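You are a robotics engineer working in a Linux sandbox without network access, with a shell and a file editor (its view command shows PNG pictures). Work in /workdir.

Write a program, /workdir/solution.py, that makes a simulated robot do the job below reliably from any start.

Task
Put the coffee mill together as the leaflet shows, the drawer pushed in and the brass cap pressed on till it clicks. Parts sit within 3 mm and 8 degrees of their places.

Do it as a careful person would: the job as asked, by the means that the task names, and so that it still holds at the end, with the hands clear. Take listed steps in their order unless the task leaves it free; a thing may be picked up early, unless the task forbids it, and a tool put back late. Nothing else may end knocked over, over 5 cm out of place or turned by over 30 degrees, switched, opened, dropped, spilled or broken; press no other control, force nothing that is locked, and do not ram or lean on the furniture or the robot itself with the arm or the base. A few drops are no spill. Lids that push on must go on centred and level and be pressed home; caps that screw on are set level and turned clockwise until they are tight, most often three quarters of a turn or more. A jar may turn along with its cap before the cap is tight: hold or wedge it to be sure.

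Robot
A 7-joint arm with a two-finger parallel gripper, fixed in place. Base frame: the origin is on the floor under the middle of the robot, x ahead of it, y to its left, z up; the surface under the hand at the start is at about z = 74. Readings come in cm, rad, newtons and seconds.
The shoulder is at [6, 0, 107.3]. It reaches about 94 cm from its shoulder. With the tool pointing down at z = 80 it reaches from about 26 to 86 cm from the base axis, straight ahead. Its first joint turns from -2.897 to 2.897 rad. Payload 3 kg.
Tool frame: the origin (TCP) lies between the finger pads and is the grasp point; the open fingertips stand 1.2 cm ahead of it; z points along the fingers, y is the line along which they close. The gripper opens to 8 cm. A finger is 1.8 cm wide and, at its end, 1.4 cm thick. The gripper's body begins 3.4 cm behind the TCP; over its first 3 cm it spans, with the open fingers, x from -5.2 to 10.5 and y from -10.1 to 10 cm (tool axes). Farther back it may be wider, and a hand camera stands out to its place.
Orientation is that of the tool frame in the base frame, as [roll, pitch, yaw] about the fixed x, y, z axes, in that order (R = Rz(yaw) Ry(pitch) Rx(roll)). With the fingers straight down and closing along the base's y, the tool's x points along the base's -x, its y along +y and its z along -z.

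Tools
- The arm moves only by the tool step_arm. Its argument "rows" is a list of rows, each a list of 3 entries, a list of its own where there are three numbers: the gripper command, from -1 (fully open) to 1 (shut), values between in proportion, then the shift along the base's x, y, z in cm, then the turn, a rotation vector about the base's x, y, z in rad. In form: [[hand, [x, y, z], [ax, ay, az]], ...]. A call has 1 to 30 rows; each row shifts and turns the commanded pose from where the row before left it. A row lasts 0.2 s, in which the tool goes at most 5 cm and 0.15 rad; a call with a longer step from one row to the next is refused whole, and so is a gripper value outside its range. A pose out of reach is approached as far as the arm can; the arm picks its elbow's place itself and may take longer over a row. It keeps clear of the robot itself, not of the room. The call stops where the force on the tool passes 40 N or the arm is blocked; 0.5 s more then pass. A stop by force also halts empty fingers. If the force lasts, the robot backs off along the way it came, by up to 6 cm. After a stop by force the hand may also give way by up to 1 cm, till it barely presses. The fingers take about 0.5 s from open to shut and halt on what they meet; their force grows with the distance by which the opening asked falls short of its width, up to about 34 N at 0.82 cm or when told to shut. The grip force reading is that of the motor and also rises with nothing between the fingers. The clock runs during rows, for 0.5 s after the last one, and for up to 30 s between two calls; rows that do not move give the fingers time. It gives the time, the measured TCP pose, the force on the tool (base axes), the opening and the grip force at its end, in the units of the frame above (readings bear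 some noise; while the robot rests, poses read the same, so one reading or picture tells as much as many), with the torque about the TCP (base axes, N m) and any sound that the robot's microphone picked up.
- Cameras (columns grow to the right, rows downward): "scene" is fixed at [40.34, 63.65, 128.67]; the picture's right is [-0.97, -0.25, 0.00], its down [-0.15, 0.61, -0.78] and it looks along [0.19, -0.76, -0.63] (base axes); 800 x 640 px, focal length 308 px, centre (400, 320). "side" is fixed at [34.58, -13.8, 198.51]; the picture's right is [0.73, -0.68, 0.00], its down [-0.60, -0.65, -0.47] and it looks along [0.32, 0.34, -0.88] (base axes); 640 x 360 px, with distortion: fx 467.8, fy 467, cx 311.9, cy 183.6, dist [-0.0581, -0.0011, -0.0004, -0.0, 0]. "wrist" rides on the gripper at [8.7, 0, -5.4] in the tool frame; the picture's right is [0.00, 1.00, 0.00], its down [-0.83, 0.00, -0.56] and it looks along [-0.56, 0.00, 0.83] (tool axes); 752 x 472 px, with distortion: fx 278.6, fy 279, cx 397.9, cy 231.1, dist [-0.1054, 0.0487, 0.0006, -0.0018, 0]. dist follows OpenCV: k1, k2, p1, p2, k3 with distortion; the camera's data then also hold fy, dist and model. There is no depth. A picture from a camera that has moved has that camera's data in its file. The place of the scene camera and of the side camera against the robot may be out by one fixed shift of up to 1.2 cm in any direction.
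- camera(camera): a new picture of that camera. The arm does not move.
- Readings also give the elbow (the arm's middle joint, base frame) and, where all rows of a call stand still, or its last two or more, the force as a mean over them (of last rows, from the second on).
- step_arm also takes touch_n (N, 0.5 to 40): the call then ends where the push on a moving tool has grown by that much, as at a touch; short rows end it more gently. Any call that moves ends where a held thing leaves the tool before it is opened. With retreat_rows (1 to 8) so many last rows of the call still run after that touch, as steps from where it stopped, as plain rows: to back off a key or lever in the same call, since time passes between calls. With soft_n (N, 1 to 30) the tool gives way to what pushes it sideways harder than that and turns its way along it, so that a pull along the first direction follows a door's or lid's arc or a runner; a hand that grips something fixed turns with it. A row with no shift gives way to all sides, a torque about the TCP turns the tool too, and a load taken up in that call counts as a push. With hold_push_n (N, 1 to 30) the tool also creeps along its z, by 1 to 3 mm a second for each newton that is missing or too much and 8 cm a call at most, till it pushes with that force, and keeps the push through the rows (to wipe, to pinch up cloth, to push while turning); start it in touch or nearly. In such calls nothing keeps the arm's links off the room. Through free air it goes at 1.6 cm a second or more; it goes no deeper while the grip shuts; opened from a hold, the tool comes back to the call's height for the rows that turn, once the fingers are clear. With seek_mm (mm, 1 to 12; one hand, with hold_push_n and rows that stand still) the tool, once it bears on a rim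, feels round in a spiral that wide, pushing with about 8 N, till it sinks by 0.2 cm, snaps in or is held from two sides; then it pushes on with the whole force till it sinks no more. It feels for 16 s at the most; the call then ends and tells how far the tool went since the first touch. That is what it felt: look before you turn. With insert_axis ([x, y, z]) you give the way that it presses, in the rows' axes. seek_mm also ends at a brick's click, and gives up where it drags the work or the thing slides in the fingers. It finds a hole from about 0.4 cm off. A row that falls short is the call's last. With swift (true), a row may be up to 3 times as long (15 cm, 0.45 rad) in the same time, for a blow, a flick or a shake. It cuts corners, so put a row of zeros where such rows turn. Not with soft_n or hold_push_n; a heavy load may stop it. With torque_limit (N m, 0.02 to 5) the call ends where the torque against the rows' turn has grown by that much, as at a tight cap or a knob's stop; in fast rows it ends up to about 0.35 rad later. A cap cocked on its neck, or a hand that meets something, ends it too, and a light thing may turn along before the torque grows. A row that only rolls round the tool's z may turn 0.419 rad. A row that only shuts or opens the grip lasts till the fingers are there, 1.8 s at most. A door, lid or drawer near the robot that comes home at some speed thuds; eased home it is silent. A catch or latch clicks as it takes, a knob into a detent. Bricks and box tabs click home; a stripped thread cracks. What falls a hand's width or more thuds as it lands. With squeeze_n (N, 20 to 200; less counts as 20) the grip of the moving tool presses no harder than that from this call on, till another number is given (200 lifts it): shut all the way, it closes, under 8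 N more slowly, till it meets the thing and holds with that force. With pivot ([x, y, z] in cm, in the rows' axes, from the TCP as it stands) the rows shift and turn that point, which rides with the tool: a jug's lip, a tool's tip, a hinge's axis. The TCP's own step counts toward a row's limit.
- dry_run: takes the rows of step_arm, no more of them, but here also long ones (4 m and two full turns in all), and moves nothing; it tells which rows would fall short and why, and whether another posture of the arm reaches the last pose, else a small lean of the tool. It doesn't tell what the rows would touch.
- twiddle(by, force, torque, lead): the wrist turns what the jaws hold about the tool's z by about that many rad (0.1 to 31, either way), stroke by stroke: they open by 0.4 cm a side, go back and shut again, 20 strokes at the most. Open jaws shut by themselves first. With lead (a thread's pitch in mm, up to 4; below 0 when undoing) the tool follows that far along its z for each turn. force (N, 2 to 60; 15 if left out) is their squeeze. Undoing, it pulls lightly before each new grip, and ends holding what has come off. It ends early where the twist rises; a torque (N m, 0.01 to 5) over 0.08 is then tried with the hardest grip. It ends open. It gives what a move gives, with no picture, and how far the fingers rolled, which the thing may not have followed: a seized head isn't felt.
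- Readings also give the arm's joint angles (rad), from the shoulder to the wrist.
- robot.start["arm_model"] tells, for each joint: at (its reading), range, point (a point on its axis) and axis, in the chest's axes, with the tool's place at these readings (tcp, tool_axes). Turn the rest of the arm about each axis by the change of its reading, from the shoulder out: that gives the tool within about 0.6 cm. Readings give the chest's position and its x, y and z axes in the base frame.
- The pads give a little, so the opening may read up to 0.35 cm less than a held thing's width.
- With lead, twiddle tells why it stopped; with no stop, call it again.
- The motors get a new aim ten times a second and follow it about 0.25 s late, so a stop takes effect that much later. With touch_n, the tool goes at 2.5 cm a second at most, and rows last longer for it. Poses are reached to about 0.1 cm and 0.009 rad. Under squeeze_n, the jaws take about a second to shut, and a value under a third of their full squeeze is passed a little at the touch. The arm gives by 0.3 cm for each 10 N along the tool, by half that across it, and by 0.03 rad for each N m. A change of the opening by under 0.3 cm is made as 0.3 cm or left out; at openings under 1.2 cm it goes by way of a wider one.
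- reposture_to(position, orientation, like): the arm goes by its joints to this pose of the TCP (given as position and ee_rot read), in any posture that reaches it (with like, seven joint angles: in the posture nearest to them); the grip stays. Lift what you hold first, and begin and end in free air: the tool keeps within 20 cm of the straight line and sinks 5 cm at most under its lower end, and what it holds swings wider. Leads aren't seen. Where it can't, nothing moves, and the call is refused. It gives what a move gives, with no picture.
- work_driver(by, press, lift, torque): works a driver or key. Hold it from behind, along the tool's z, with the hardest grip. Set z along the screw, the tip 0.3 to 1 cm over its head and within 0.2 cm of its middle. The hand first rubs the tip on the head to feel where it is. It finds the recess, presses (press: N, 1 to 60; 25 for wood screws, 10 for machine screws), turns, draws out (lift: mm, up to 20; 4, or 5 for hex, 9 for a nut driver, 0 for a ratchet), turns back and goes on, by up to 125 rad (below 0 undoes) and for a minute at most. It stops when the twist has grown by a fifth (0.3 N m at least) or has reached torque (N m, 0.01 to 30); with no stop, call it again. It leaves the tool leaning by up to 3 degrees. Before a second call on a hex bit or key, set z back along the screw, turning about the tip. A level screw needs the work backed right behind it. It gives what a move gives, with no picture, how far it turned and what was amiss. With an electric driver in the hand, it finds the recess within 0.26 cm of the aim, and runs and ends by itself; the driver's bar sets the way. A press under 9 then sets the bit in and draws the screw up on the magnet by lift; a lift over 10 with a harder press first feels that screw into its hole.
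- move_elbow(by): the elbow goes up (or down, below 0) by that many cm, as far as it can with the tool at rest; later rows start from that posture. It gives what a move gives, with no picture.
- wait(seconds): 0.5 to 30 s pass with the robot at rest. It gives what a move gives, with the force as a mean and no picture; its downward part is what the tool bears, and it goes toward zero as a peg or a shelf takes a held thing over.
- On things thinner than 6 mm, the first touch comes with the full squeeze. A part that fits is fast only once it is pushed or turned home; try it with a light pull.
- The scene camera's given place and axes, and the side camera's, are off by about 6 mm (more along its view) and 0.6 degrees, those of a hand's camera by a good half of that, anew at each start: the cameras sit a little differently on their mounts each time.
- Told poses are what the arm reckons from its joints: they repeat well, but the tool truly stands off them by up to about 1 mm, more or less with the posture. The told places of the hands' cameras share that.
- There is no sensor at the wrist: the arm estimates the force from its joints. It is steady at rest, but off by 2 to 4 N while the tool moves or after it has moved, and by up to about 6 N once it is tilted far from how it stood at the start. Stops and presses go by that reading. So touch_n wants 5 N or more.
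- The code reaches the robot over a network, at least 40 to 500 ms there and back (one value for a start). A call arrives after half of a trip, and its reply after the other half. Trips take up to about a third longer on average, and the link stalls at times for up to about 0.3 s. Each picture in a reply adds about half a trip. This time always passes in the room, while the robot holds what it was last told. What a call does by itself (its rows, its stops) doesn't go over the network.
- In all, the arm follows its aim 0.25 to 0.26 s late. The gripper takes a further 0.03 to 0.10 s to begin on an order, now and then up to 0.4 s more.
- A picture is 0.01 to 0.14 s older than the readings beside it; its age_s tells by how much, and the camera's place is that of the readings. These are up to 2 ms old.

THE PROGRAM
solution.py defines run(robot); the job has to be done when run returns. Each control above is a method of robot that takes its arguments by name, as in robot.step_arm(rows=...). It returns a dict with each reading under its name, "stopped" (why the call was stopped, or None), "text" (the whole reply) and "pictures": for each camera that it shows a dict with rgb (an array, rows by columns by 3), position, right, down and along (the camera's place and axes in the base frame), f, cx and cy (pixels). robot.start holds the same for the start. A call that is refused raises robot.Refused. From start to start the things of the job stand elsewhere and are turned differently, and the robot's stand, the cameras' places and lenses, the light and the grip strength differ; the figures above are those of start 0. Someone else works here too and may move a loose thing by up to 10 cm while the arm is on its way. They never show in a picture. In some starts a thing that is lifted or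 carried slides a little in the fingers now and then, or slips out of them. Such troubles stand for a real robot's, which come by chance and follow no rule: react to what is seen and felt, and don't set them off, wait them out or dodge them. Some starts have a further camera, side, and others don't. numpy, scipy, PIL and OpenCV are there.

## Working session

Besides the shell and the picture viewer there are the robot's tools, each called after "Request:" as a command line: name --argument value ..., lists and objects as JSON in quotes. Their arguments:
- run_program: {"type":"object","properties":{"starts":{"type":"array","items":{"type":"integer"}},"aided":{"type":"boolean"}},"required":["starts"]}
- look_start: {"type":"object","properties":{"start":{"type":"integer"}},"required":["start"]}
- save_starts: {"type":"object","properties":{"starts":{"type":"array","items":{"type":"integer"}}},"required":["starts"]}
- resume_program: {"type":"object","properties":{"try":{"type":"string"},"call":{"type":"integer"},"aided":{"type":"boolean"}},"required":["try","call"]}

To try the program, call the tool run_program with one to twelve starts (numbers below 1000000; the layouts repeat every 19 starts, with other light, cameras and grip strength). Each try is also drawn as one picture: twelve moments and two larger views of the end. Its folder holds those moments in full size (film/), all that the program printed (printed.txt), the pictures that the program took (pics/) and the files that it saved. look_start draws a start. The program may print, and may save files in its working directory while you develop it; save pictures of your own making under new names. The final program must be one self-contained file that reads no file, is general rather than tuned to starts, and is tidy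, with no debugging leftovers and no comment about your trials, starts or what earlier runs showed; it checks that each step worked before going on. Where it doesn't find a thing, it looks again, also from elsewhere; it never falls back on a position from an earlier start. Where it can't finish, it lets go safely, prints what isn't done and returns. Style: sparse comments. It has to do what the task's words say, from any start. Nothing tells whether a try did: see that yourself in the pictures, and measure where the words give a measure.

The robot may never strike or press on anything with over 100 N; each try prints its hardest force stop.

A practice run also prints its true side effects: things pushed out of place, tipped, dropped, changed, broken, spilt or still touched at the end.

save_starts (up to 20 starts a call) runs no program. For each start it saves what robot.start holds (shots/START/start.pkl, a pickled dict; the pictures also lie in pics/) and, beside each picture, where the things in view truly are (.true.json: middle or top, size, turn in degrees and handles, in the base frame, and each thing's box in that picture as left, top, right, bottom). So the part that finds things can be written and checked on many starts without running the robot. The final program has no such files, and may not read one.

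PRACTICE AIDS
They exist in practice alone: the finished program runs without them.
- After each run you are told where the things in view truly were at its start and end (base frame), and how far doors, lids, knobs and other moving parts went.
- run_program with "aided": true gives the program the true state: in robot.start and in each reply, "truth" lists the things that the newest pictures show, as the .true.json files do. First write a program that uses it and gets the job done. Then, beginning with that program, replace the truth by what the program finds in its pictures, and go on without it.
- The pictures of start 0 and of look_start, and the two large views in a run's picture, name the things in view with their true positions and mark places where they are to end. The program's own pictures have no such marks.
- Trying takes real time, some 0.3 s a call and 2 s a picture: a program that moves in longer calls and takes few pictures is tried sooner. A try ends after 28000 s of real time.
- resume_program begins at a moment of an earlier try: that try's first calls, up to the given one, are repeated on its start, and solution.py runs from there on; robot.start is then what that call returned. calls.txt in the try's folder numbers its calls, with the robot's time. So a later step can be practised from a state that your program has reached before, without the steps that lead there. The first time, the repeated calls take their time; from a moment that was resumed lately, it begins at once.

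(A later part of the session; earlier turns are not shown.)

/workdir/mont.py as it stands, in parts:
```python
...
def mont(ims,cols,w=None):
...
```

```bash
cd /workdir && cat dev.py lib.py exp2.py tdet.py t4.py calls.py; ls runs; ls v | head -50
```

```text
# ---- development wrapper ----
import pickle as _pickle, time as _time, sys as _sys, traceback as _tb
class _Rec:
    def __init__(s, robot):
        s._r = robot; s.Refused = robot.Refused; s.start = robot.start; s.log = [('start', {}, s._pack(robot.start), '')]
    def _pack(s, r):
        r = dict(r); r['pictures'] = {k: dict(p, rgb=cv2.imencode('.png', p['rgb'])[1]) for k, p in r.get('pictures', {}).items()}
        return r
    def __getattr__(s, name):
        def call(**kw):
            r = getattr(s._r, name)(**kw)
            f = _sys._getframe(1); where = []
            while f and f.f_code.co_name != 'run':
                where.append(f.f_code.co_name); f = f.f_back
            s.log.append((name, kw, s._pack(r), '<'.join(where)))
            return r
        return call
_run = run
def note(*a):
    _rec.log.append(('note', a, {}, ''))
def run(robot):
    global _rec
    _rec = _Rec(robot); t = _time.process_time()
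    try:
        _run(_rec)
    except Exception:
        print(_tb.format_exc())
    finally:
        print('cpu %.0f' % (_time.process_time() - t))
        _pickle.dump(_rec.log, open('log.pkl', 'wb'))
import glob,pickle,sys,os
_src=''.join(open(f).read() for f in sorted(glob.glob('/workdir/src/*.py')))
exec(compile(_src,'SRC','exec'))
open('/tmp/SRC.py','w').write(_src)
from mont import mont
np.set_printoptions(precision=3,suppress=True,linewidth=170)
def load(run):
    log=pickle.load(open(f'/workdir/runs/{run}/log.pkl','rb'))
    for n,k,r,w in log:
        for p in r.get('pictures',{}).values(): p['rgb']=cv2.imdecode(p['rgb'],1)
    return log
def views_of(log,mount=np.eye(4)):
    out=[];last=None
    for n,k,r,w in log:
        if 'position' in r: last=r
        if 'wrist' in r.get('pictures',{}):
            T=shift(*last['position']);T[:3,:3]=Rotation.from_euler('xyz',last['ee_rot']).as_matrix()
            v=View(r['pictures']['wrist'],mount,T,last['opening']);v.truth=r.get('truth');v.where=w;out.append(v)
    return out
SH={'mill drawer':DRAWER,'ring burr':RING,'burr shaft':SHAFT,'brass hopper':HOPPER,'copper cover':COVER,'black collar':COLLAR,'crank':CRANK,'brass cap':CAP}
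def truepose(t):
    c=t['centre'];z=t['foot_top_z'][0];y=np.radians(t['yaw'])
    if t['name']=='mill drawer': return shift(c[0],c[1],z)@turn(z=y+QUARTER)@shift(-3.2)
    if t['name']=='crank': return shift(c[0],c[1],z)@turn(z=y)@shift(-3.42)
    return shift(c[0],c[1],z)@turn(z=y)
def alltruth(log):
    d={}
    for n,k,r,w in log:
        for t in r.get('truth',[]) or []:
            if t['name'] in SH: d.setdefault(t['name'],t)
    return d
def draw(v,items,S=1,img=None,col=(0,255,0)):
    if img is None: img=cv2.resize(np.clip(v.image,0,255).astype(np.uint8)[...,::-1],None,fx=S,fy=S,interpolation=cv2.INTER_CUBIC)
    for sh,T in items:
        p,_=v.outline(sh,T,[],spacing=2.5/S)
        if len(p):
            for q in v.project(apply(T,p)): cv2.circle(img,(int((q[0]+.5)*S),int((q[1]+.5)*S)),0 if S==1 else 1,col,-1)
    return img
def survey(s):
    log=load(f'{"008" if s<10 else "009" if s<18 else "016"}_start{s}')
    _,M,mount=[k for n,k,r,w in log if n=='note'][0]
    return log,M,mount,views_of(log,mount)[1:],alltruth(log)
import json
def shot(s):
    d={}
    for f in glob.glob(f'/workdir/shots/{s}/**/*.true.json',recursive=True):
        j=json.load(open(f))
        for t in (j if isinstance(j,list) else j.get('things',j)): d[t['name']]=t
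    return pickle.load(open(f'/workdir/shots/{s}/start.pkl','rb')),d
def run(robot):
    arm=Arm(robot); mount=np.eye(4)
    def look(): return View(robot.camera(camera='wrist')['pictures']['wrist'],mount,arm.pose,arm.opening)
    _,p=mill_candidates(View(robot.start['pictures']['scene']))[0]
    b=arm.bearing(p); arm.face(b)
    arm.travel(shift(*p)@shift(z=28)@pointing(b))
    v=look(); _,p=mill_candidates(v)[0]
    Ts=sorted((shift(*p)@turn(z=a) for a in np.arange(0,6.28,.1)),key=lambda T:-agreement(MILL,T,[v],within=2.5))[:6]
    Ts=[fit(MILL,T,[v],(1,1,.3,0,0,.1),reaches=(6,4,2))[0] for T in Ts]
    sc=[agreement(MILL,T,[v]) for T in Ts]; M=Ts[int(np.argmax(sc))]; p=M[:3,3]*[1,1,0]+TABLE*UP; M[2,3]=TABLE
    views=[v]
    for yaw,back,z in ((-1.4,-4,26),(-1.4,2,16),(0,2,15),(1.5,2,16),(1.5,-4,26),(2.95,0,22)):
        arm.travel(shift(*p)@turn(z=b+yaw)@shift(-back,0,z)@pointing(0)); views.append(look())
    M,mount=fit(MILL,M,views,(1,1,.03,0,0,.1,.4,.4,.4,.01,.01,.01),reaches=(9,6,4,2.5,1.5))
    for v in views: v.pose=v.told@mount
    print(np.round(sc,2),M[:3,3].round(2),round(np.degrees(heading(M[:,0])),2),mount[:3,3].round(3),rotvec(mount).round(4),[round(float(agreement(MILL,M,[v])),2) for v in views])
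    note('mill',M,mount)
    for y in (24,-24):
        T=M@shift(-8,y,26); arm.travel(shift(*T[:3,3])@pointing(heading(M[:,0]))); look()
from lib import *
import time
res={}
for s in map(int,sys.argv[1:]):
    t0=time.time()
    log,M,mount,V,tr=survey(s)
    area=apply(M,grid(np.arange(-40,30,.5),np.arange(-54,54,.5)))
    others=[(MILL,M)]
    for v in V: v.balance(area[36:-30:3,20:-20:3].reshape(-1,3),others)
    L=find_leaflet(M,V)
    print(s,'leaflet',round(agreement(LEAFLET,L,V,others),2),(inv(M)@L)[:2,3].round(1),round(np.degrees(heading((inv(M)@L)[:,0])),1),end=' ')
    others.append((LEAFLET,L));top=table_top(area,V,others);print(np.flatnonzero(top.any(1))[0]/2-40,end=' ')
    for name in ('copper cover','mill drawer','brass hopper','ring burr','crank','black collar','brass cap','burr shaft'):
        sh=SH[name]
        poses=[turn(z=a)@shift(*-sh.middle*[1,1,0]) for a in (np.arange(24)*np.pi/12 if name in('crank','mill drawer') else [0])]
        r,T=search(sh,poses,area,top,V,others)
        e=inv(truepose(tr[name]))@T if name in tr and T is not None else np.eye(4)*np.nan
        bad=not norm(e[:2,3])<.4
        print(name.split()[-1][:4],round(r,2),f'BAD{e[:2,3].round(1)}' if bad else '',end='')
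        if T is not None: others.append((sh,T))
    print(round(time.time()-t0,1),flush=True)
    pickle.dump((M,L,{n:truepose(t) for n,t in tr.items()}),open(f'v/lay{s}.pkl','wb'))
from lib import *
import time,types
NM=dict(zip(SH,PARTS))
for s in map(int,sys.argv[1:]):
    st,_=shot(s);arm=Arm(types.SimpleNamespace(start=st))
    M,L,P=pickle.load(open(f'v/lay{s}.pkl','rb'))
    b=Bench(arm,M,L);b.poses={NM[n]:T for n,T in P.items()}
    t=time.time();print(s,end=' ')
    for part in PARTS:
        r=b.plan(part,b.seats(part))
        if r is None: print(part.name[:4].upper(),'NONE',end=' | ')
        else:
            tool,tg=r;th=tg@inv(b.poses[part])@tool
            print(part.name[:3],'L%.0f r%.1f>%.1f s%.1f c%.1f/%.1f'%(np.degrees(np.arcsin(tool[2,0])),arm.posture(tool)[3],arm.posture(th)[3],arm.strain(tool),b.room(tool,jaw_opening(part),b.cloud(part)),b.room(th,part.width+1,b.cloud(part))),end=' | ')
        b.poses[part]=M@part.seat;b.fitted.append(part)
    print(round(time.time()-t),flush=True)
from lib import *
log=load(sys.argv[1]);a,b=(int(sys.argv[2]),int(sys.argv[3])) if len(sys.argv)>2 else (0,9999)
i=0
for n,k,r,w in log[1:]:
    if n!='note': i+=1
    if not a<=i<=b: continue
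    if 'position' in r: print(i,n,len(k.get('rows',[])),{x:y for x,y in k.items() if x!='rows'},r['position'],r['contact_force'],r['opening'],*( [r['joint angles'],r['elbow']] if 'J' in sys.argv else []),[l[:150] for l in r["text"].split("\n") if not l.startswith(("clock","position","ee_rot","contact_f","wrist_t","opening","grasp_f","joint a","elbow:","chest","joints allow","stops so"))],w.replace('_rows<','')[:40])
    elif n=='note': print('   note',k[0])
    else: print(i,n,w[:40])
002_start1
003_start5
004_start5
005_start5
006_start5
007_start5
008_start0
008_start1
008_start2
008_start3
008_start4
008_start5
008_start6
008_start7
008_start8
008_start9
009_start10
009_start11
009_start12
009_start13
009_start14
009_start15
009_start16
009_start17
009_start18
012_start18
013_start18
014_start18
015_start18
016_start18
a.png
b.png
c.png
lay0.pkl
lay1.pkl
lay10.pkl
lay11.pkl
lay12.pkl
lay13.pkl
lay14.pkl
lay15.pkl
lay16.pkl
lay17.pkl
lay18.pkl
lay2.pkl
lay3.pkl
lay4.pkl
lay5.pkl
lay6.pkl
lay7.pkl
lay8.pkl
lay9.pkl
```

```bash
cd /workdir && cat proto.py protolib.py proto2.py | head -220; ls runs/007_start5 runs/005_start5; python calls.py 007_start5 0 200 | cut -c1-330 | tail -50
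```

```text
M=np.array([61.515,-8.939,74])
def show(a,tag):
    l=a.last; extra={k:v for k,v in l.items() if k not in ('text','clock','position','ee_rot','contact_force','wrist_torque','opening','grasp_force','joint angles','elbow',"joints allow a turn about the tool's z of",'chest position','chest axes','truth','pictures','mean force','arm_model') and v is not None}
    print(tag,np.round(a.p,2),l['position'],l['contact_force'],l['wrist_torque'],l['opening'],l['grasp_force'],extra)
def truth(a,tag,name):
    r=a.pic(tag)
    print('   ',tag,[(t['centre'],t['yaw'],t['tilt'],t['foot_top_z']) for t in r['truth'] if name in t['name']])
def op(w): return 1-w/4
def pick(a,n,xy,z,yaw,w):
    a.go([a.p[0],a.p[1],max(a.p[2],99)]); a.go([*xy,99],down(yaw),g=op(w)); a.go([*xy,74+z+3]); a.go([*xy,74+z],step=1); a.pic(n+'_pre')
    a.go(g=1,still=2); show(a,n+' grip'); truth(a,n+'_grip',n)
    a.go([*xy,74+z+2],step=1); a.go([*xy,99]); show(a,n+' up'); truth(a,n+'_up',n)
def place(a,n,z,yaw,w,gap,xy=M[:2]):
    a.go([*xy,99],down(yaw)); a.go([*xy,74+z+gap],step=2,still=1); truth(a,n+'_over',n); show(a,n+' over')
    a.go([*xy,74+z-.3],step=.25,touch_n=6); show(a,n+' down'); truth(a,n+'_down',n)
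def leave(a,n,w):
    a.go(g=op(w),still=1); a.go(a.p+[0,0,5],step=1.5); truth(a,n+'_left',n)
def run(robot):
    a=Arm(robot)
    pick(a,'ring',(45.694,-6.953),2.9,0,6); place(a,'ring',6+2.9,0,6,2); leave(a,'ring',6)
    y=3.691; d=np.array([np.cos(y),np.sin(y)])
    pick(a,'drawer',np.array([41.211,5.175])+d*1.6,3.2,y-np.pi,8)
    a.go([45,-9,90],down(np.pi/2)); a.go([45,-9,74+3.3],step=2);a.go([45,-9,74+3.1],step=.1); a.go(g=-1,still=1); a.go([45,-9,90]); a.go(R=down(0)); a.go(R=down(-np.pi/2));
    pick(a,'drawer',(45,-9),3.2,-np.pi/2,8)
    x0=M[0]-5-8.75+1.6-.5
    a.go([x0,M[1],90],down(0)); a.go([x0,M[1],74+3.2+1.2],step=2,still=1); truth(a,'drawer_over','drawer'); a.pic('drawer_scene','scene')
    a.go(a.p+[2.2,0,0],step=.3,touch_n=6); show(a,'drawer in'); truth(a,'drawer_in','drawer')
    a.go(a.p+[0,0,-.2]); a.go(g=-1,still=1); a.go(a.p+[-1,0,6]); truth(a,'drawer_left','drawer')
    a.go([x0+2.2-1.6-2.4-2,M[1],a.p[2]],g=op(0.3)); a.go(a.p*[1,1,0]+[0,0,74+3.6],step=1); truth(a,'drawer_push','drawer')
    a.go([M[0]-5-2.4-.9+.3,M[1],a.p[2]],step=.5,touch_n=8); show(a,'drawer pushed'); truth(a,'drawer_pushed','drawer'); a.pic('drawer_scene2','scene')
    a.go(a.p+[-2,0,0])
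    pick(a,'shaft',(58.4,10.22),10,0,3); place(a,'shaft',6+10,0,3,3); leave(a,'shaft',3)
    pick(a,'hopper',(74.766,1.468),4.0,0,8); place(a,'hopper',7.6+4.0,0,8,1.5); leave(a,'hopper',8)
    pick(a,'cover',(44.918,-23.257),2.35,0,5); place(a,'cover',11.6+2.35,0,5,5.8); leave(a,'cover',5)
    pick(a,'collar',(63.224,-29.678),1.4,0,5); place(a,'collar',13.7+1.4,0,5,3.7); leave(a,'collar',5)
    a.pic('end','scene')
    a.save()
M=np.array([61.515,-8.939,74])
def show(a,tag):
    l=a.last; extra={k:v for k,v in l.items() if k not in ('text','clock','position','ee_rot','contact_force','wrist_torque','opening','grasp_force','joint angles','elbow',"joints allow a turn about the tool's z of",'chest position','chest axes','truth','pictures','mean force','arm_model') and v is not None}
    print(tag,np.round(a.p,2),l['position'],l['contact_force'],l['wrist_torque'],l['opening'],l['grasp_force'],extra)
def truth(a,tag,name):
    r=a.pic(tag)
    print('   ',tag,[(t['centre'],t['yaw'],t['tilt'],t['foot_top_z']) for t in r['truth'] if name in t['name']])
def op(w): return 1-w/4
def pick(a,n,xy,z,yaw,w):
    a.go([a.p[0],a.p[1],max(a.p[2],99)]); a.go([*xy,99],down(yaw),g=op(w)); a.go([*xy,74+z+3]); a.go([*xy,74+z],step=1); a.pic(n+'_pre')
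    a.go(g=1,still=2); show(a,n+' grip'); truth(a,n+'_grip',n)
    a.go([*xy,74+z+2],step=1); a.go([*xy,99]); show(a,n+' up'); truth(a,n+'_up',n)
def place(a,n,z,yaw,w,gap,xy=M[:2]):
    a.go([*xy,99],down(yaw)); a.go([*xy,74+z+gap],step=2,still=1); truth(a,n+'_over',n); show(a,n+' over')
    a.go([*xy,74+z-.3],step=.25,touch_n=6); show(a,n+' down'); truth(a,n+'_down',n)
def leave(a,n,w):
    a.go(g=op(w),still=1); a.go(a.p+[0,0,5],step=1.5); truth(a,n+'_left',n)
def tr(a,tag):
    r=a.pic(tag)
    print('   ',tag,[(t['name'][-5:],t['centre'],t['yaw'],t['tilt'],t['foot_top_z'][0]) for t in r['truth'] if t['name'] in('crank','burr shaft','brass cap')])
def run(robot):
    a=Arm(robot); a.R=down(0)
    pick(a,'crank',(53.02,-45.642),1.35,2.365-np.pi,4)
    p0=a.p.copy()
    for k in range(1,7):
        a.go(p0+(np.array([*M[:2],99])-p0)*k/6,down(2.365-np.pi+(1.5*np.pi-2.365)*k/6),turn=.07); show(a,'carry'); tr(a,f'carry{k}')
        if a.last['stopped']: return a.save()
    a.go([*M[:2],91.1+1.35+.4],step=2,still=1); show(a,'over'); tr(a,'crank_over')
    a.go([*M[:2],88.9+1.35-.3],step=.15,touch_n=6); show(a,'down'); tr(a,'crank_down')
    a.p[:2]=M[:2];a.R=down(np.pi/2)
    a.go(a.p-[0,0,.15]); show(a,'press')
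    for k in range(1,10):
        a.go(R=down(np.pi/2-np.radians(4*k))); show(a,f'turn{k}'); tr(a,f'turn{k}')
    a.go(a.p-[0,0,1.3],step=.15,touch_n=6); show(a,'down'); tr(a,'crank_down2')
    a.R=down(np.pi/2-np.radians(36))
    for k in (28,20,12,0):
        a.go(R=down(np.pi/2-np.radians(k))); show(a,f'back{k}'); tr(a,f'back{k}')
    leave(a,'crank',4); tr(a,'crank_left')
    a.go([*M[:2],99]); a.go(R=down(0))
    pick(a,'cap',(71.889,-20.488),1.5,0.8,4)
    a.go([*M[:2],99],down(np.pi/2)); a.go([*M[:2],91.1+1.5+.4],step=2,still=1); show(a,'over'); tr(a,'cap_over')
    for k in range(12):
        a.go(a.p-[0,0,.2],still=2); show(a,f'cap{k}')
        if k%2: tr(a,f'cap{k}')
    leave(a,'cap',4); tr(a,'cap_left')
    a.save()
runs/005_start5:
calls.txt
film
film.png
log.pkl
pics
printed.txt
solution.py

runs/007_start5:
calls.txt
film
film.png
log.pkl
pics
printed.txt
solution.pyTraceback (most recent call last):
  File "/workdir/calls.py", line 2, in <module>
    log=load(sys.argv[1]);a,b=(int(sys.argv[2]),int(sys.argv[3])) if len(sys.argv)>2 else (0,9999)
  File "/workdir/lib.py", line 9, in load
    for n,k,r,w in log:
        ^^^^^^^
ValueError: not enough values to unpack (expected 4, got 2)
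```

View /workdir/start0/pics/000_scene.png

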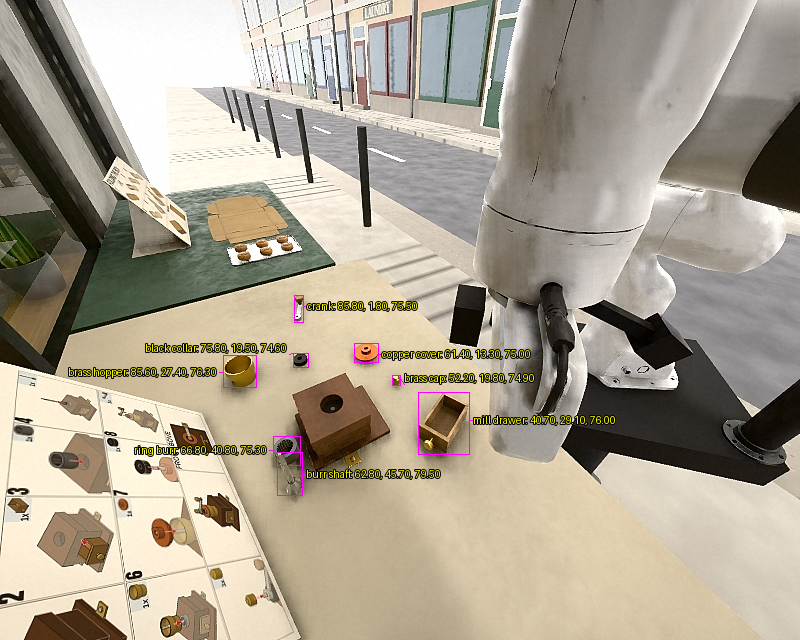

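```bash
cd /workdir && cut -c1-260 runs/007_start5/printed.txt | head -90; ls runs/007_start5/pics | head -50
```

```text
crank grip [ 53.02 -45.64  75.35] [53.02, -45.67, 75.41] [-0.6, 0.9, -0.8] [0.03, -0.06, 0.17] 1.96 24.9 {}
    crank_grip [([50.5, -43.2, 75.5], 135.0, 0, [74.0, 77.0])]
crank up [ 53.02 -45.64  99.  ] [52.98, -45.67, 99.02] [-0.8, 2.1, -3.1] [-0.31, -0.18, 0.11] 1.96 25.4 {}
    crank_up [([50.5, -43.2, 99.1], 135.0, 0, [97.6, 100.6])]
carry [ 54.44 -39.52  99.  ] [54.51, -39.55, 99.03] [-1.6, 1.5, -1.9] [-0.16, -0.23, 0.06] 1.96 24.7 {}
    carry1 [('shaft', [61.5, -8.9, 85.6], -112.0, 0, 80.1), ('crank', [51.3, -38.2, 99.1], 157.0, 0, 97.6), ('s cap', [71.9, -20.5, 74.9], -34.0, 0, 74.0)]
carry [ 55.85 -33.41  99.  ] [55.95, -33.38, 99.06] [-0.9, 0.5, -2.3] [-0.07, -0.26, -0.01] 1.96 25.6 {}
    carry2 [('shaft', [61.5, -8.9, 85.6], -112.0, 0, 80.1), ('crank', [52.4, -33.4, 99.2], -180.0, 0, 97.7), ('s cap', [71.9, -20.5, 74.9], -34.0, 0, 74.0)]
carry [ 57.27 -27.29  99.  ] [57.32, -27.29, 99.04] [-2.1, 1.5, -0.9] [-0.1, -0.36, 0.08] 1.96 25.2 {}
    carry3 [('shaft', [61.5, -8.9, 85.6], -112.0, 0, 80.1), ('crank', [54.1, -28.6, 99.1], -158.0, 0, 97.6), ('s cap', [71.9, -20.5, 74.9], -34.0, 0, 74.0)]
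carry [ 58.68 -21.17  99.  ] [58.77, -21.13, 99.05] [-0.3, 0.5, -3.0] [0.04, -0.16, 0.05] 1.96 25.0 {}
    carry4 [('shaft', [61.5, -8.9, 85.6], -112.0, 0, 80.1), ('crank', [56.3, -23.6, 99.1], -135.0, 0, 97.6), ('s cap', [71.9, -20.5, 74.9], -34.0, 0, 74.0)]
carry [ 60.1  -15.06  99.  ] [60.24, -15.08, 99.06] [0.9, 0.7, -2.8] [-0.1, -0.1, 0.14] 1.96 24.6 {}
    carry5 [('shaft', [61.5, -8.9, 85.6], -112.0, 0, 80.1), ('crank', [58.9, -18.3, 99.2], -113.0, 0, 97.6), ('s cap', [71.9, -20.5, 74.9], -34.0, 0, 74.0)]
carry [61.52 -8.94 99.  ] [61.64, -8.98, 99.11] [-2.0, 0.3, -1.9] [-0.03, -0.27, -0.03] 1.96 24.8 {}
    carry6 [('shaft', [61.5, -8.9, 85.6], -112.0, 0, 80.1), ('crank', [61.6, -12.5, 99.2], -91.0, 0, 97.6), ('s cap', [71.9, -20.5, 74.9], -34.0, 0, 74.0)]
over [61.52 -8.94 92.85] [61.66, -8.98, 92.87] [-0.5, 1.6, -1.5] [-0.01, -0.07, 0.16] 1.96 25.1 {}
    crank_over [('shaft', [61.5, -8.9, 85.6], -112.0, 0, 80.1), ('crank', [61.6, -12.5, 92.9], -90.0, 0, 91.4), ('s cap', [71.9, -20.5, 74.9], -34.0, 0, 74.0)]
stopped stopped in row 15: the force on the tool changed by as much as was asked; the commanded pose now lies on the row's line, as far along as the tool got
down [61.72 -8.95 91.35] [61.72, -8.95, 91.35] [-0.8, 0.5, -0.9] [0.03, -0.1, 0.17] 1.96 24.9 {'stopped': "stopped in row 15: the force on the tool changed by as much as was asked; the commanded pose now lies on the row's line, as far along as the tool got", '
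    crank_down [('shaft', [61.6, -9.0, 85.6], -112.0, 1, 80.1), ('crank', [61.7, -12.5, 91.4], -90.0, 0, 89.9), ('s cap', [71.9, -20.5, 74.9], -34.0, 0, 74.0)]
press [61.52 -8.94 91.2 ] [61.72, -8.96, 91.35] [-1.4, 0.5, 1.5] [0.06, -0.13, 0.18] 1.96 24.7 {}
turn1 [61.52 -8.94 91.2 ] [61.71, -8.99, 91.35] [-1.8, 1.6, 2.7] [0.01, -0.13, 0.14] 1.96 25.0 {}
    turn1 [('shaft', [61.6, -9.0, 85.6], -112.0, 1, 80.1), ('crank', [61.4, -12.5, 91.4], -94.0, 0, 89.9), ('s cap', [71.9, -20.5, 74.9], -34.0, 0, 74.0)]
turn2 [61.52 -8.94 91.2 ] [61.68, -9.02, 91.35] [-2.9, 2.8, 2.5] [-0.17, -0.26, 0.1] 1.96 25.0 {}
    turn2 [('shaft', [61.6, -9.0, 85.6], -112.0, 1, 80.1), ('crank', [61.2, -12.5, 91.4], -98.0, 1, 89.8), ('s cap', [71.9, -20.5, 74.9], -34.0, 0, 74.0)]
turn3 [61.52 -8.94 91.2 ] [61.68, -8.92, 91.32] [-1.1, 1.1, 3.0] [-0.02, -0.13, 0.13] 1.96 25.2 {}
    turn3 [('shaft', [61.6, -8.9, 85.6], -112.0, 1, 80.1), ('crank', [60.9, -12.4, 91.4], -102.0, 1, 89.8), ('s cap', [71.9, -20.5, 74.9], -34.0, 0, 74.0)]
turn4 [61.52 -8.94 91.2 ] [61.68, -8.91, 91.18] [-1.0, 0.9, -2.3] [-0.07, -0.18, 0.1] 1.96 24.7 {}
    turn4 [('shaft', [61.6, -8.9, 85.6], -112.0, 1, 80.1), ('crank', [60.7, -12.3, 91.3], -106.0, 0, 89.7), ('s cap', [71.9, -20.5, 74.9], -34.0, 0, 74.0)]
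turn5 [61.52 -8.94 91.2 ] [61.69, -8.94, 91.21] [-0.4, 1.9, -2.8] [-0.13, -0.07, 0.12] 1.96 25.4 {}
    turn5 [('shaft', [61.6, -9.0, 85.6], -112.0, 1, 80.1), ('crank', [60.5, -12.3, 91.3], -110.0, 0, 89.7), ('s cap', [71.9, -20.5, 74.9], -34.0, 0, 74.0)]
turn6 [61.52 -8.94 91.2 ] [61.68, -8.96, 91.17] [0.5, 1.1, -0.5] [-0.04, -0.03, 0.12] 1.96 24.6 {}
    turn6 [('shaft', [61.6, -9.0, 85.6], -112.0, 1, 80.1), ('crank', [60.2, -12.2, 91.2], -114.0, 1, 89.7), ('s cap', [71.9, -20.5, 74.9], -34.0, 0, 74.0)]
turn7 [61.52 -8.94 91.2 ] [61.69, -8.94, 91.16] [-0.3, 2.2, -0.1] [-0.1, -0.11, 0.13] 1.96 24.8 {}
    turn7 [('shaft', [61.6, -8.9, 85.6], -112.0, 1, 80.1), ('crank', [60.0, -12.1, 91.2], -118.0, 1, 89.7), ('s cap', [71.9, -20.5, 74.9], -34.0, 0, 74.0)]
turn8 [61.52 -8.94 91.2 ] [61.69, -8.94, 91.23] [-0.6, 1.0, -1.5] [-0.04, -0.16, 0.17] 1.96 25.2 {}
    turn8 [('shaft', [61.6, -9.0, 85.6], -113.0, 1, 80.1), ('crank', [59.8, -12.0, 91.3], -122.0, 1, 89.7), ('s cap', [71.9, -20.5, 74.9], -34.0, 0, 74.0)]
turn9 [61.52 -8.94 91.2 ] [61.65, -9.0, 91.21] [-0.5, 1.6, -2.3] [-0.1, -0.13, 0.12] 1.96 24.7 {}
    turn9 [('shaft', [61.6, -9.0, 85.6], -117.0, 1, 80.1), ('crank', [59.6, -11.8, 91.2], -126.0, 1, 89.7), ('s cap', [71.9, -20.5, 74.9], -34.0, 0, 74.0)]
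stopped stopped in row 4: the force on the tool changed by as much as was asked; the commanded pose now lies on the row's line, as far along as the tool got
down [61.7  -8.97 91.17] [61.7, -8.97, 91.17] [-1.1, 1.5, -1.6] [-0.05, -0.22, 0.11] 1.96 25.2 {'stopped': "stopped in row 4: the force on the tool changed by as much as was asked; the commanded pose now lies on the row's line, as far along as the tool got", '
    crank_down2 [('shaft', [61.6, -8.9, 85.6], -117.0, 1, 80.1), ('crank', [59.6, -11.8, 91.2], -126.0, 1, 89.7), ('s cap', [71.9, -20.5, 74.9], -34.0, 0, 74.0)]
back28 [61.7  -8.97 91.17] [61.7, -8.96, 91.2] [0.4, 1.2, -2.3] [-0.08, 0.0, 0.13] 1.96 25.4 {}
    back28 [('shaft', [61.6, -8.9, 85.6], -117.0, 1, 80.1), ('crank', [60.0, -12.1, 91.2], -118.0, 1, 89.6), ('s cap', [71.9, -20.5, 74.9], -34.0, 0, 74.0)]
back20 [61.7  -8.97 91.17] [61.71, -8.87, 91.22] [-0.8, 0.6, -2.4] [-0.03, -0.23, 0.0] 1.96 24.8 {}
    back20 [('shaft', [61.6, -8.9, 85.6], -117.0, 1, 80.1), ('crank', [60.5, -12.2, 91.3], -110.0, 1, 89.7), ('s cap', [71.9, -20.5, 74.9], -34.0, 0, 74.0)]
back12 [61.7  -8.97 91.17] [61.68, -8.95, 91.18] [-2.0, 1.1, -3.0] [-0.14, -0.25, 0.0] 1.96 24.8 {}
    back12 [('shaft', [61.6, -9.0, 85.6], -111.0, 1, 80.1), ('crank', [60.9, -12.4, 91.2], -102.0, 1, 89.7), ('s cap', [71.9, -20.5, 74.9], -34.0, 0, 74.0)]
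back0 [61.7  -8.97 91.17] [61.68, -8.92, 91.17] [-1.5, 1.2, -3.1] [-0.03, -0.27, 0.02] 1.96 24.8 {}
    back0 [('shaft', [61.6, -9.0, 85.6], -99.0, 1, 80.1), ('crank', [61.7, -12.5, 91.2], -90.0, 1, 89.7), ('s cap', [71.9, -20.5, 74.9], -34.0, 0, 74.0)]
    crank_left [([60.9, -12.7, 90.7], -100.0, 7, [88.7, 92.8])]
    crank_left [('shaft', [61.6, -9.1, 85.6], -100.0, 1, 80.1), ('crank', [60.9, -12.7, 90.7], -100.0, 7, 88.7), ('s cap', [71.9, -20.5, 74.9], -34.0, 0, 74.0)]
stopped stopped in row 2: the force on the tool passed its limit at 40 N (the readings are from after the stop); the commanded pose is now the measured one
cap grip [ 71.86 -20.47  78.13] [71.88, -20.47, 78.14] [-1.4, 0.8, -1.3] [-0.02, -0.15, 0.14] 0.0 19.6 {'stops so far': '1, the hardest at 40 N'}
    cap_grip [([71.9, -20.5, 74.9], -34.0, 0, [74.0, 75.8])]
cap up [ 71.89 -20.49  99.  ] [71.92, -20.51, 98.98] [-0.9, 1.7, -0.8] [-0.14, -0.19, 0.09] 0.0 19.4 {'stops so far': '1, the hardest at 40 N'}
    cap_up [([71.9, -20.5, 74.9], -34.0, 0, [74.0, 75.8])]
over [61.52 -8.94 93.  ] [61.55, -8.98, 92.98] [0.0, 0.8, -0.2] [-0.08, -0.03, 0.16] 0.0 18.9 {'stops so far': '1, the hardest at 40 N'}
    cap_over [('shaft', [61.6, -9.1, 85.6], -100.0, 1, 80.1), ('crank', [60.9, -12.7, 90.7], -100.0, 7, 88.7), ('s cap', [71.9, -20.5, 74.9], -34.0, 0, 74.0)]
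cap0 [61.52 -8.94 92.8 ] [61.53, -9.0, 92.79] [-0.7, 1.2, -1.5] [-0.05, -0.1, 0.24] 0.0 19.1 {'stops so far': '1, the hardest at 40 N'}
cap1 [61.52 -8.94 92.6 ] [61.54, -8.99, 92.61] [-1.3, 0.5, -1.9] [-0.02, -0.18, 0.27] 0.0 19.6 {'stops so far': '1, the hardest at 40 N'}
    cap1 [('shaft', [61.6, -9.1, 85.6], -100.0, 1, 80.1), ('crank', [60.9, -12.7, 90.7], -100.0, 7, 88.7), ('s cap', [71.9, -20.5, 74.9], -34.0, 0, 74.0)]
cap2 [61.52 -8.94 92.4 ] [61.52, -9.0, 92.41] [-1.4, 0.9, -0.4] [-0.05, -0.16, 0.26] 0.0 19.5 {'stops so far': '1, the hardest at 40 N'}
cap3 [61.52 -8.94 92.2 ] [61.57, -8.99, 92.33] [-1.1, 1.1, 2.1] [-0.03, -0.11, 0.27] 0.0 19.4 {'stops so far': '1, the hardest at 40 N'}
    cap3 [('shaft', [61.6, -9.1, 85.6], -100.0, 0, 80.1), ('crank', [60.9, -12.7, 90.7], -100.0, 7, 88.7), ('s cap', [71.9, -20.5, 74.9], -34.0, 0, 74.0)]
cap4 [61.52 -8.94 92.  ] [61.62, -8.98, 92.33] [-1.4, 1.6, 5.6] [-0.07, -0.12, 0.26] 0.0 20.0 {'stops so far': '1, the hardest at 40 N'}
cap5 [61.52 -8.94 91.8 ] [61.63, -8.96, 92.34] [-2.0, 1.9, 10.8] [-0.09, -0.15, 0.24] 0.0 19.6 {'stops so far': '1, the hardest at 40 N'}
    cap5 [('shaft', [61.6, -9.1, 85.6], -100.0, 1, 80.1), ('crank', [61.0, -12.7, 90.7], -100.0, 6, 88.7), ('s cap', [71.9, -20.5, 74.9], -34.0, 0, 74.0)]
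cap6 [61.52 -8.94 91.6 ] [61.64, -8.94, 92.33] [-2.6, 1.8, 12.5] [-0.09, -0.16, 0.23] 0.0 19.3 {'stops so far': '1, the hardest at 40 N'}
cap7 [61.52 -8.94 91.4 ] [61.73, -8.95, 92.34] [-3.2, 2.1, 16.6] [-0.16, -0.19, 0.2] 0.0 19.9 {'stops so far': '1, the hardest at 40 N'}
    cap7 [('shaft', [61.7, -9.1, 85.6], -100.0, 1, 80.1), ('crank', [61.1, -12.6, 90.7], -100.0, 6, 88.7), ('s cap', [71.9, -20.5, 74.9], -34.0, 0, 74.0)]
cap8 [61.52 -8.94 91.2 ] [61.74, -8.98, 92.33] [-3.8, 2.6, 20.3] [-0.14, -0.21, 0.2] 0.0 19.3 {'stops so far': '1, the hardest at 40 N'}
cap9 [61.52 -8.94 91.  ] [61.78, -8.97, 92.33] [-3.5, 1.8, 23.9] [-0.11, -0.13, 0.22] 0.0 19.5 {'stops so far': '1, the hardest at 40 N'}
    cap9 [('shaft', [61.7, -9.1, 85.6], -100.0, 1, 80.1), ('crank', [61.2, -12.7, 90.7], -100.0, 6, 88.7), ('s cap', [71.9, -20.5, 74.9], -34.0, 0, 74.0)]
cap10 [61.52 -8.94 90.8 ] [61.78, -8.96, 92.33] [-4.0, 1.7, 27.3] [-0.16, -0.13, 0.19] 0.0 19.2 {'stops so far': '1, the hardest at 40 N'}
cap11 [61.52 -8.94 90.6 ] [61.88, -8.99, 92.3] [-4.3, 2.0, 30.6] [-0.19, -0.12, 0.2] 0.0 19.7 {'stops so far': '1, the hardest at 40 N'}
    cap11 [('shaft', [61.8, -9.1, 85.6], -100.0, 2, 80.1), ('crank', [61.3, -12.7, 90.7], -100.0, 6, 88.7), ('s cap', [71.9, -20.5, 74.9], -34.0, 0, 74.0)]
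    cap_left [([71.9, -20.5, 74.9], -34.0, 0, [74.0, 75.8])]
    cap_left [('shaft', [61.5, -9.1, 85.6], -104.0, 2, 80.1), ('crank', [60.5, -12.7, 90.6], -104.0, 8, 88.5), ('s cap', [71.9, -20.5, 74.9], -34.0, 0, 74.0)]
165_wrist.json
165_wrist.png
168_wrist.json
168_wrist.png
171_wrist.json
171_wrist.png
173_wrist.json
173_wrist.png
175_wrist.json
175_wrist.png
178_wrist.json
178_wrist.png
180_wrist.json
180_wrist.png
182_wrist.json
182_wrist.png
184_wrist.json
184_wrist.png
186_wrist.json
186_wrist.png
189_wrist.json
189_wrist.png
192_wrist.json
192_wrist.png
194_wrist.json
194_wrist.png
196_wrist.json
196_wrist.png
198_wrist.json
198_wrist.png
200_wrist.json
200_wrist.png
202_wrist.json
202_wrist.png
204_wrist.json
204_wrist.png
207_wrist.json
207_wrist.png
209_wrist.json
209_wrist.png
211_wrist.json
211_wrist.png
213_wrist.json
213_wrist.png
215_wrist.json
215_wrist.png
217_wrist.json
217_wrist.png
219_wrist.json
219_wrist.png
```

```bash
cd /workdir && cut -c1-220 runs/005_start5/printed.txt | head -90; ls runs/005_start5/pics | wc -l; cat mont.py
```

```text
ring grip [45.69 -6.95 76.9 ] [45.7, -6.98, 76.88] [1.0, -0.1, -0.4] [0.04, 0.08, 0.22] 3.96 24.2 {}
    ring_grip [([45.7, -7.0, 75.3], 86.0, 0, [74.0, 76.6])]
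ring up [45.69 -6.95 99.  ] [45.62, -6.93, 98.99] [-0.9, 1.1, -2.4] [-0.07, -0.21, 0.07] 3.96 25.0 {}
    ring_up [([45.6, -6.9, 97.4], 86.0, 0, [96.1, 98.7])]
    ring_over [([61.5, -9.0, 83.3], 86.0, 0, [82.0, 84.6])]
ring over [61.52 -8.94 84.9 ] [61.45, -8.93, 84.88] [-1.5, 0.7, -2.6] [0.03, -0.17, 0.22] 3.96 24.9 {}
stopped stopped in row 10: the force on the tool changed by as much as was asked; the commanded pose now lies on the row's line, as far along as the tool got
ring down [61.54 -9.01 82.95] [61.54, -9.01, 82.95] [-1.1, 0.1, 0.3] [-0.01, -0.22, 0.16] 3.96 24.6 {'stopped': "stopped in row 10: the force on the tool changed by as much as was asked; the commanded pose now lies on th
    ring_down [([61.5, -9.0, 81.4], 86.0, 0, [80.1, 82.7])]
    ring_left [([61.5, -9.0, 81.4], 86.0, 0, [80.1, 82.7])]
drawer grip [39.85  4.34 77.2 ] [39.88, 4.4, 77.21] [-0.1, 1.2, -0.8] [-0.07, -0.09, 0.13] 5.6 25.4 {}
    drawer_grip [([38.5, 3.6, 76.1], 122.0, 0, [74.0, 78.1])]
drawer up [39.85  4.34 99.  ] [39.81, 4.39, 99.04] [-0.3, 1.7, -3.3] [-0.22, -0.11, -0.05] 5.6 25.1 {}
    drawer_up [([38.4, 3.6, 97.9], 122.0, 0, [95.8, 99.9])]
drawer grip [45.  -9.  77.2] [44.95, -8.9, 77.25] [-0.1, 0.3, 0.1] [-0.08, -0.01, 0.14] 5.6 25.2 {}
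    drawer_grip [([44.9, -10.6, 76.1], 180.0, 0, [74.0, 78.1])]
drawer up [45. -9. 99.] [44.85, -8.93, 99.08] [-0.1, 2.3, -3.1] [-0.2, -0.11, -0.15] 5.6 25.2 {}
    drawer_up [([44.9, -10.6, 97.9], 180.0, 0, [95.8, 99.9])]
    drawer_over [([50.5, -9.0, 77.3], -90.0, 0, [75.3, 79.4])]
drawer in [51.07 -8.94 78.4 ] [51.07, -8.95, 78.55] [-0.8, 0.9, -0.9] [-0.21, -0.2, -0.01] 5.6 24.8 {}
    drawer_in [([52.7, -9.0, 77.3], -90.0, 0, [75.3, 79.4])]
    drawer_left [([52.6, -8.9, 77.0], -90.0, 4, [74.5, 79.5])]
    drawer_push [([52.6, -8.9, 77.0], -90.0, 4, [74.5, 79.5])]
stopped stopped in row 17: the force on the tool changed by as much as was asked; the commanded pose now lies on the row's line, as far along as the tool got
drawer pushed [53.04 -8.95 77.72] [53.04, -8.95, 77.72] [-0.8, 0.1, -2.0] [-0.13, -0.09, 0.07] 0.32 0.1 {'stopped': "stopped in row 17: the force on the tool changed by as much as was asked; the commanded pose now lies o
    drawer_pushed [([59.5, -8.9, 77.0], -90.0, 0, [75.0, 79.1])]
shaft grip [58.4  10.22 84.  ] [58.46, 10.28, 84.06] [-0.6, 1.5, -0.4] [-0.12, -0.17, 0.04] 0.72 25.1 {}
    shaft_grip [([58.4, 10.3, 79.5], -113.0, 0, [74.0, 85.0])]
shaft up [58.4  10.22 99.  ] [58.37, 10.19, 99.02] [0.5, 1.7, -2.3] [-0.12, -0.05, 0.06] 0.72 25.6 {}
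    shaft_up [([58.3, 10.2, 94.5], -113.0, 0, [89.0, 100.0])]
    shaft_over [([61.5, -8.9, 88.4], -113.0, 0, [82.9, 93.9])]
shaft over [61.52 -8.94 93.  ] [61.56, -8.9, 93.01] [-0.8, 1.2, -1.0] [-0.07, -0.08, 0.14] 0.72 24.5 {}
stopped stopped in row 14: the force on the tool changed by as much as was asked; the commanded pose now lies on the row's line, as far along as the tool got
shaft down [61.57 -8.91 90.18] [61.57, -8.91, 90.18] [-1.8, 0.8, -0.9] [-0.07, -0.18, 0.13] 0.72 24.9 {'stopped': "stopped in row 14: the force on the tool changed by as much as was asked; the commanded pose now lies on 
    shaft_down [([61.5, -8.9, 85.6], -112.0, 0, [80.1, 91.1])]
    shaft_left [([61.4, -9.0, 85.6], -112.0, 0, [80.1, 91.1])]
hopper grip [74.77  1.47 78.  ] [74.7, 1.51, 78.02] [-0.3, 0.3, -2.5] [0.02, -0.2, 0.06] 5.88 25.1 {}
    hopper_grip [([74.7, 1.5, 76.3], 39.0, 0, [74.0, 78.6])]
hopper up [74.77  1.47 99.  ] [74.69, 1.56, 98.93] [-0.9, 0.8, -2.3] [-0.01, -0.19, 0.05] 5.88 25.1 {}
    hopper_up [([74.8, 1.5, 97.3], 39.0, 0, [94.9, 99.6])]
    hopper_over [([61.6, -9.0, 86.0], 39.0, 0, [83.6, 88.3])]
hopper over [61.52 -8.94 87.1 ] [61.57, -8.95, 87.65] [0.0, -0.6, 9.0] [0.07, -0.04, 0.11] 5.88 25.0 {}
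stopped stopped in row 3: the force on the tool changed by as much as was asked; the commanded pose now lies on the row's line, as far along as the tool got
hopper down [61.58 -8.95 87.66] [61.58, -8.95, 87.66] [0.7, 0.0, 0.3] [0.11, -0.02, 0.07] 5.88 24.6 {'stopped': "stopped in row 3: the force on the tool changed by as much as was asked; the commanded pose now lies on the
    hopper_down [([61.6, -9.0, 86.0], 39.0, 0, [83.7, 88.3])]
    hopper_left [([61.5, -9.0, 83.9], 41.0, 0, [81.6, 86.2])]
cover grip [ 44.92 -23.26  76.35] [44.78, -23.15, 76.38] [-0.2, 1.9, -1.9] [-0.17, -0.05, 0.14] 2.2 24.6 {}
    cover_grip [([44.9, -23.2, 75.1], 112.0, 0, [74.0, 76.1])]
cover up [ 44.92 -23.26  99.  ] [44.74, -23.16, 98.99] [0.3, 2.0, -1.7] [-0.16, -0.06, 0.01] 2.2 25.4 {}
    cover_up [([44.9, -23.2, 97.7], 112.0, 0, [96.6, 98.7])]
    cover_over [([61.6, -8.8, 92.4], 112.0, 0, [91.4, 93.5])]
cover over [61.52 -8.94 93.75] [61.44, -8.81, 93.75] [-0.6, 0.3, -2.3] [0.0, -0.09, 0.01] 2.2 25.2 {}
stopped stopped in row 24: the force on the tool changed by as much as was asked; the commanded pose now lies on the row's line, as far along as the tool got
cover down [61.41 -8.84 88.55] [61.41, -8.84, 88.55] [-0.5, 1.1, -0.2] [-0.1, -0.06, 0.18] 2.2 24.7 {'stopped': "stopped in row 24: the force on the tool changed by as much as was asked; the commanded pose now lies on th
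    cover_down [([61.6, -8.9, 87.2], 112.0, 0, [86.2, 88.3])]
    cover_left [([61.4, -9.1, 86.6], 109.0, 0, [85.6, 87.7])]
collar grip [ 63.22 -29.68  75.4 ] [63.24, -29.64, 75.4] [0.0, 1.0, -0.6] [-0.06, 0.03, 0.07] 2.92 25.2 {}
    collar_grip [([63.2, -29.6, 74.6], -159.0, 0, [74.0, 75.2])]
collar up [ 63.22 -29.68  99.  ] [63.24, -29.64, 99.08] [-0.6, 0.5, -0.8] [0.0, -0.14, 0.04] 2.92 25.0 {}
    collar_up [([63.2, -29.7, 98.3], -159.0, 0, [97.7, 98.9])]
    collar_over [([61.5, -8.9, 92.0], -159.0, 0, [91.4, 92.6])]
collar over [61.52 -8.94 92.8 ] [61.57, -8.88, 92.78] [-0.1, 2.3, -1.7] [-0.31, -0.05, 0.17] 2.92 25.4 {}
stopped stopped in row 16: the force on the tool changed by as much as was asked; the commanded pose now lies on the row's line, as far along as the tool got
collar down [61.57 -8.86 89.11] [61.57, -8.86, 89.11] [-1.4, 0.8, -1.6] [-0.12, -0.23, 0.21] 2.92 24.8 {'stopped': "stopped in row 16: the force on the tool changed by as much as was asked; the commanded pose now lies on
    collar_down [([61.6, -8.9, 88.3], -159.0, 0, [87.7, 88.9])]
    collar_left [([61.5, -8.9, 88.3], -159.0, 0, [87.7, 88.9])]
94
import sys,cv2,numpy as np
def mont(ims,cols,w=None):
    ims=[cv2.imread(i) if isinstance(i,str) else i for i in ims]
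    if w: ims=[cv2.resize(i,(w,int(i.shape[0]*w/i.shape[1])),interpolation=cv2.INTER_AREA if w<i.shape[1] else cv2.INTER_CUBIC) for i in ims]
    H=max(i.shape[0] for i in ims);W=max(i.shape[1] for i in ims)
    rows=(len(ims)+cols-1)//cols
    o=np.zeros((rows*H,cols*W,3),np.uint8)
    for k,i in enumerate(ims):
        if i.ndim==2: i=np.dstack([i]*3)
        o[k//cols*H:k//cols*H+i.shape[0],k%cols*W:k%cols*W+i.shape[1]]=i
    return o
if __name__=='__main__':
    cv2.imwrite(sys.argv[1],mont(sys.argv[4:],int(sys.argv[2]),int(sys.argv[3])))
```

```bash
cd /workdir && python - <<'E'
import cv2,glob
from mont import mont
fs=sorted(glob.glob('runs/005_start5/pics/*wrist.png'))
print([f[-13:-10] for f in fs])
sel=[fs[i] for i in (0,3,4,20,21,23,27,29,33,35,36,41)]+['runs/007_start5/pics/%d_wrist.png'%i for i in (165,186,189)]
cv2.imwrite('v/a.png',mont(sel,3,620))
E
```

```text
['000', '006', '008', '012', '015', '018', '021', '027', '029', '033', '049', '051', '055', '059', '062', '067', '070', '073', '081', '084', '087', '091', '094', '097', '103', '105', '109', '113', '115', '118', '124', '126', '130', '133', '136', '139', '145', '147', '150', '154', '156', '160']
```

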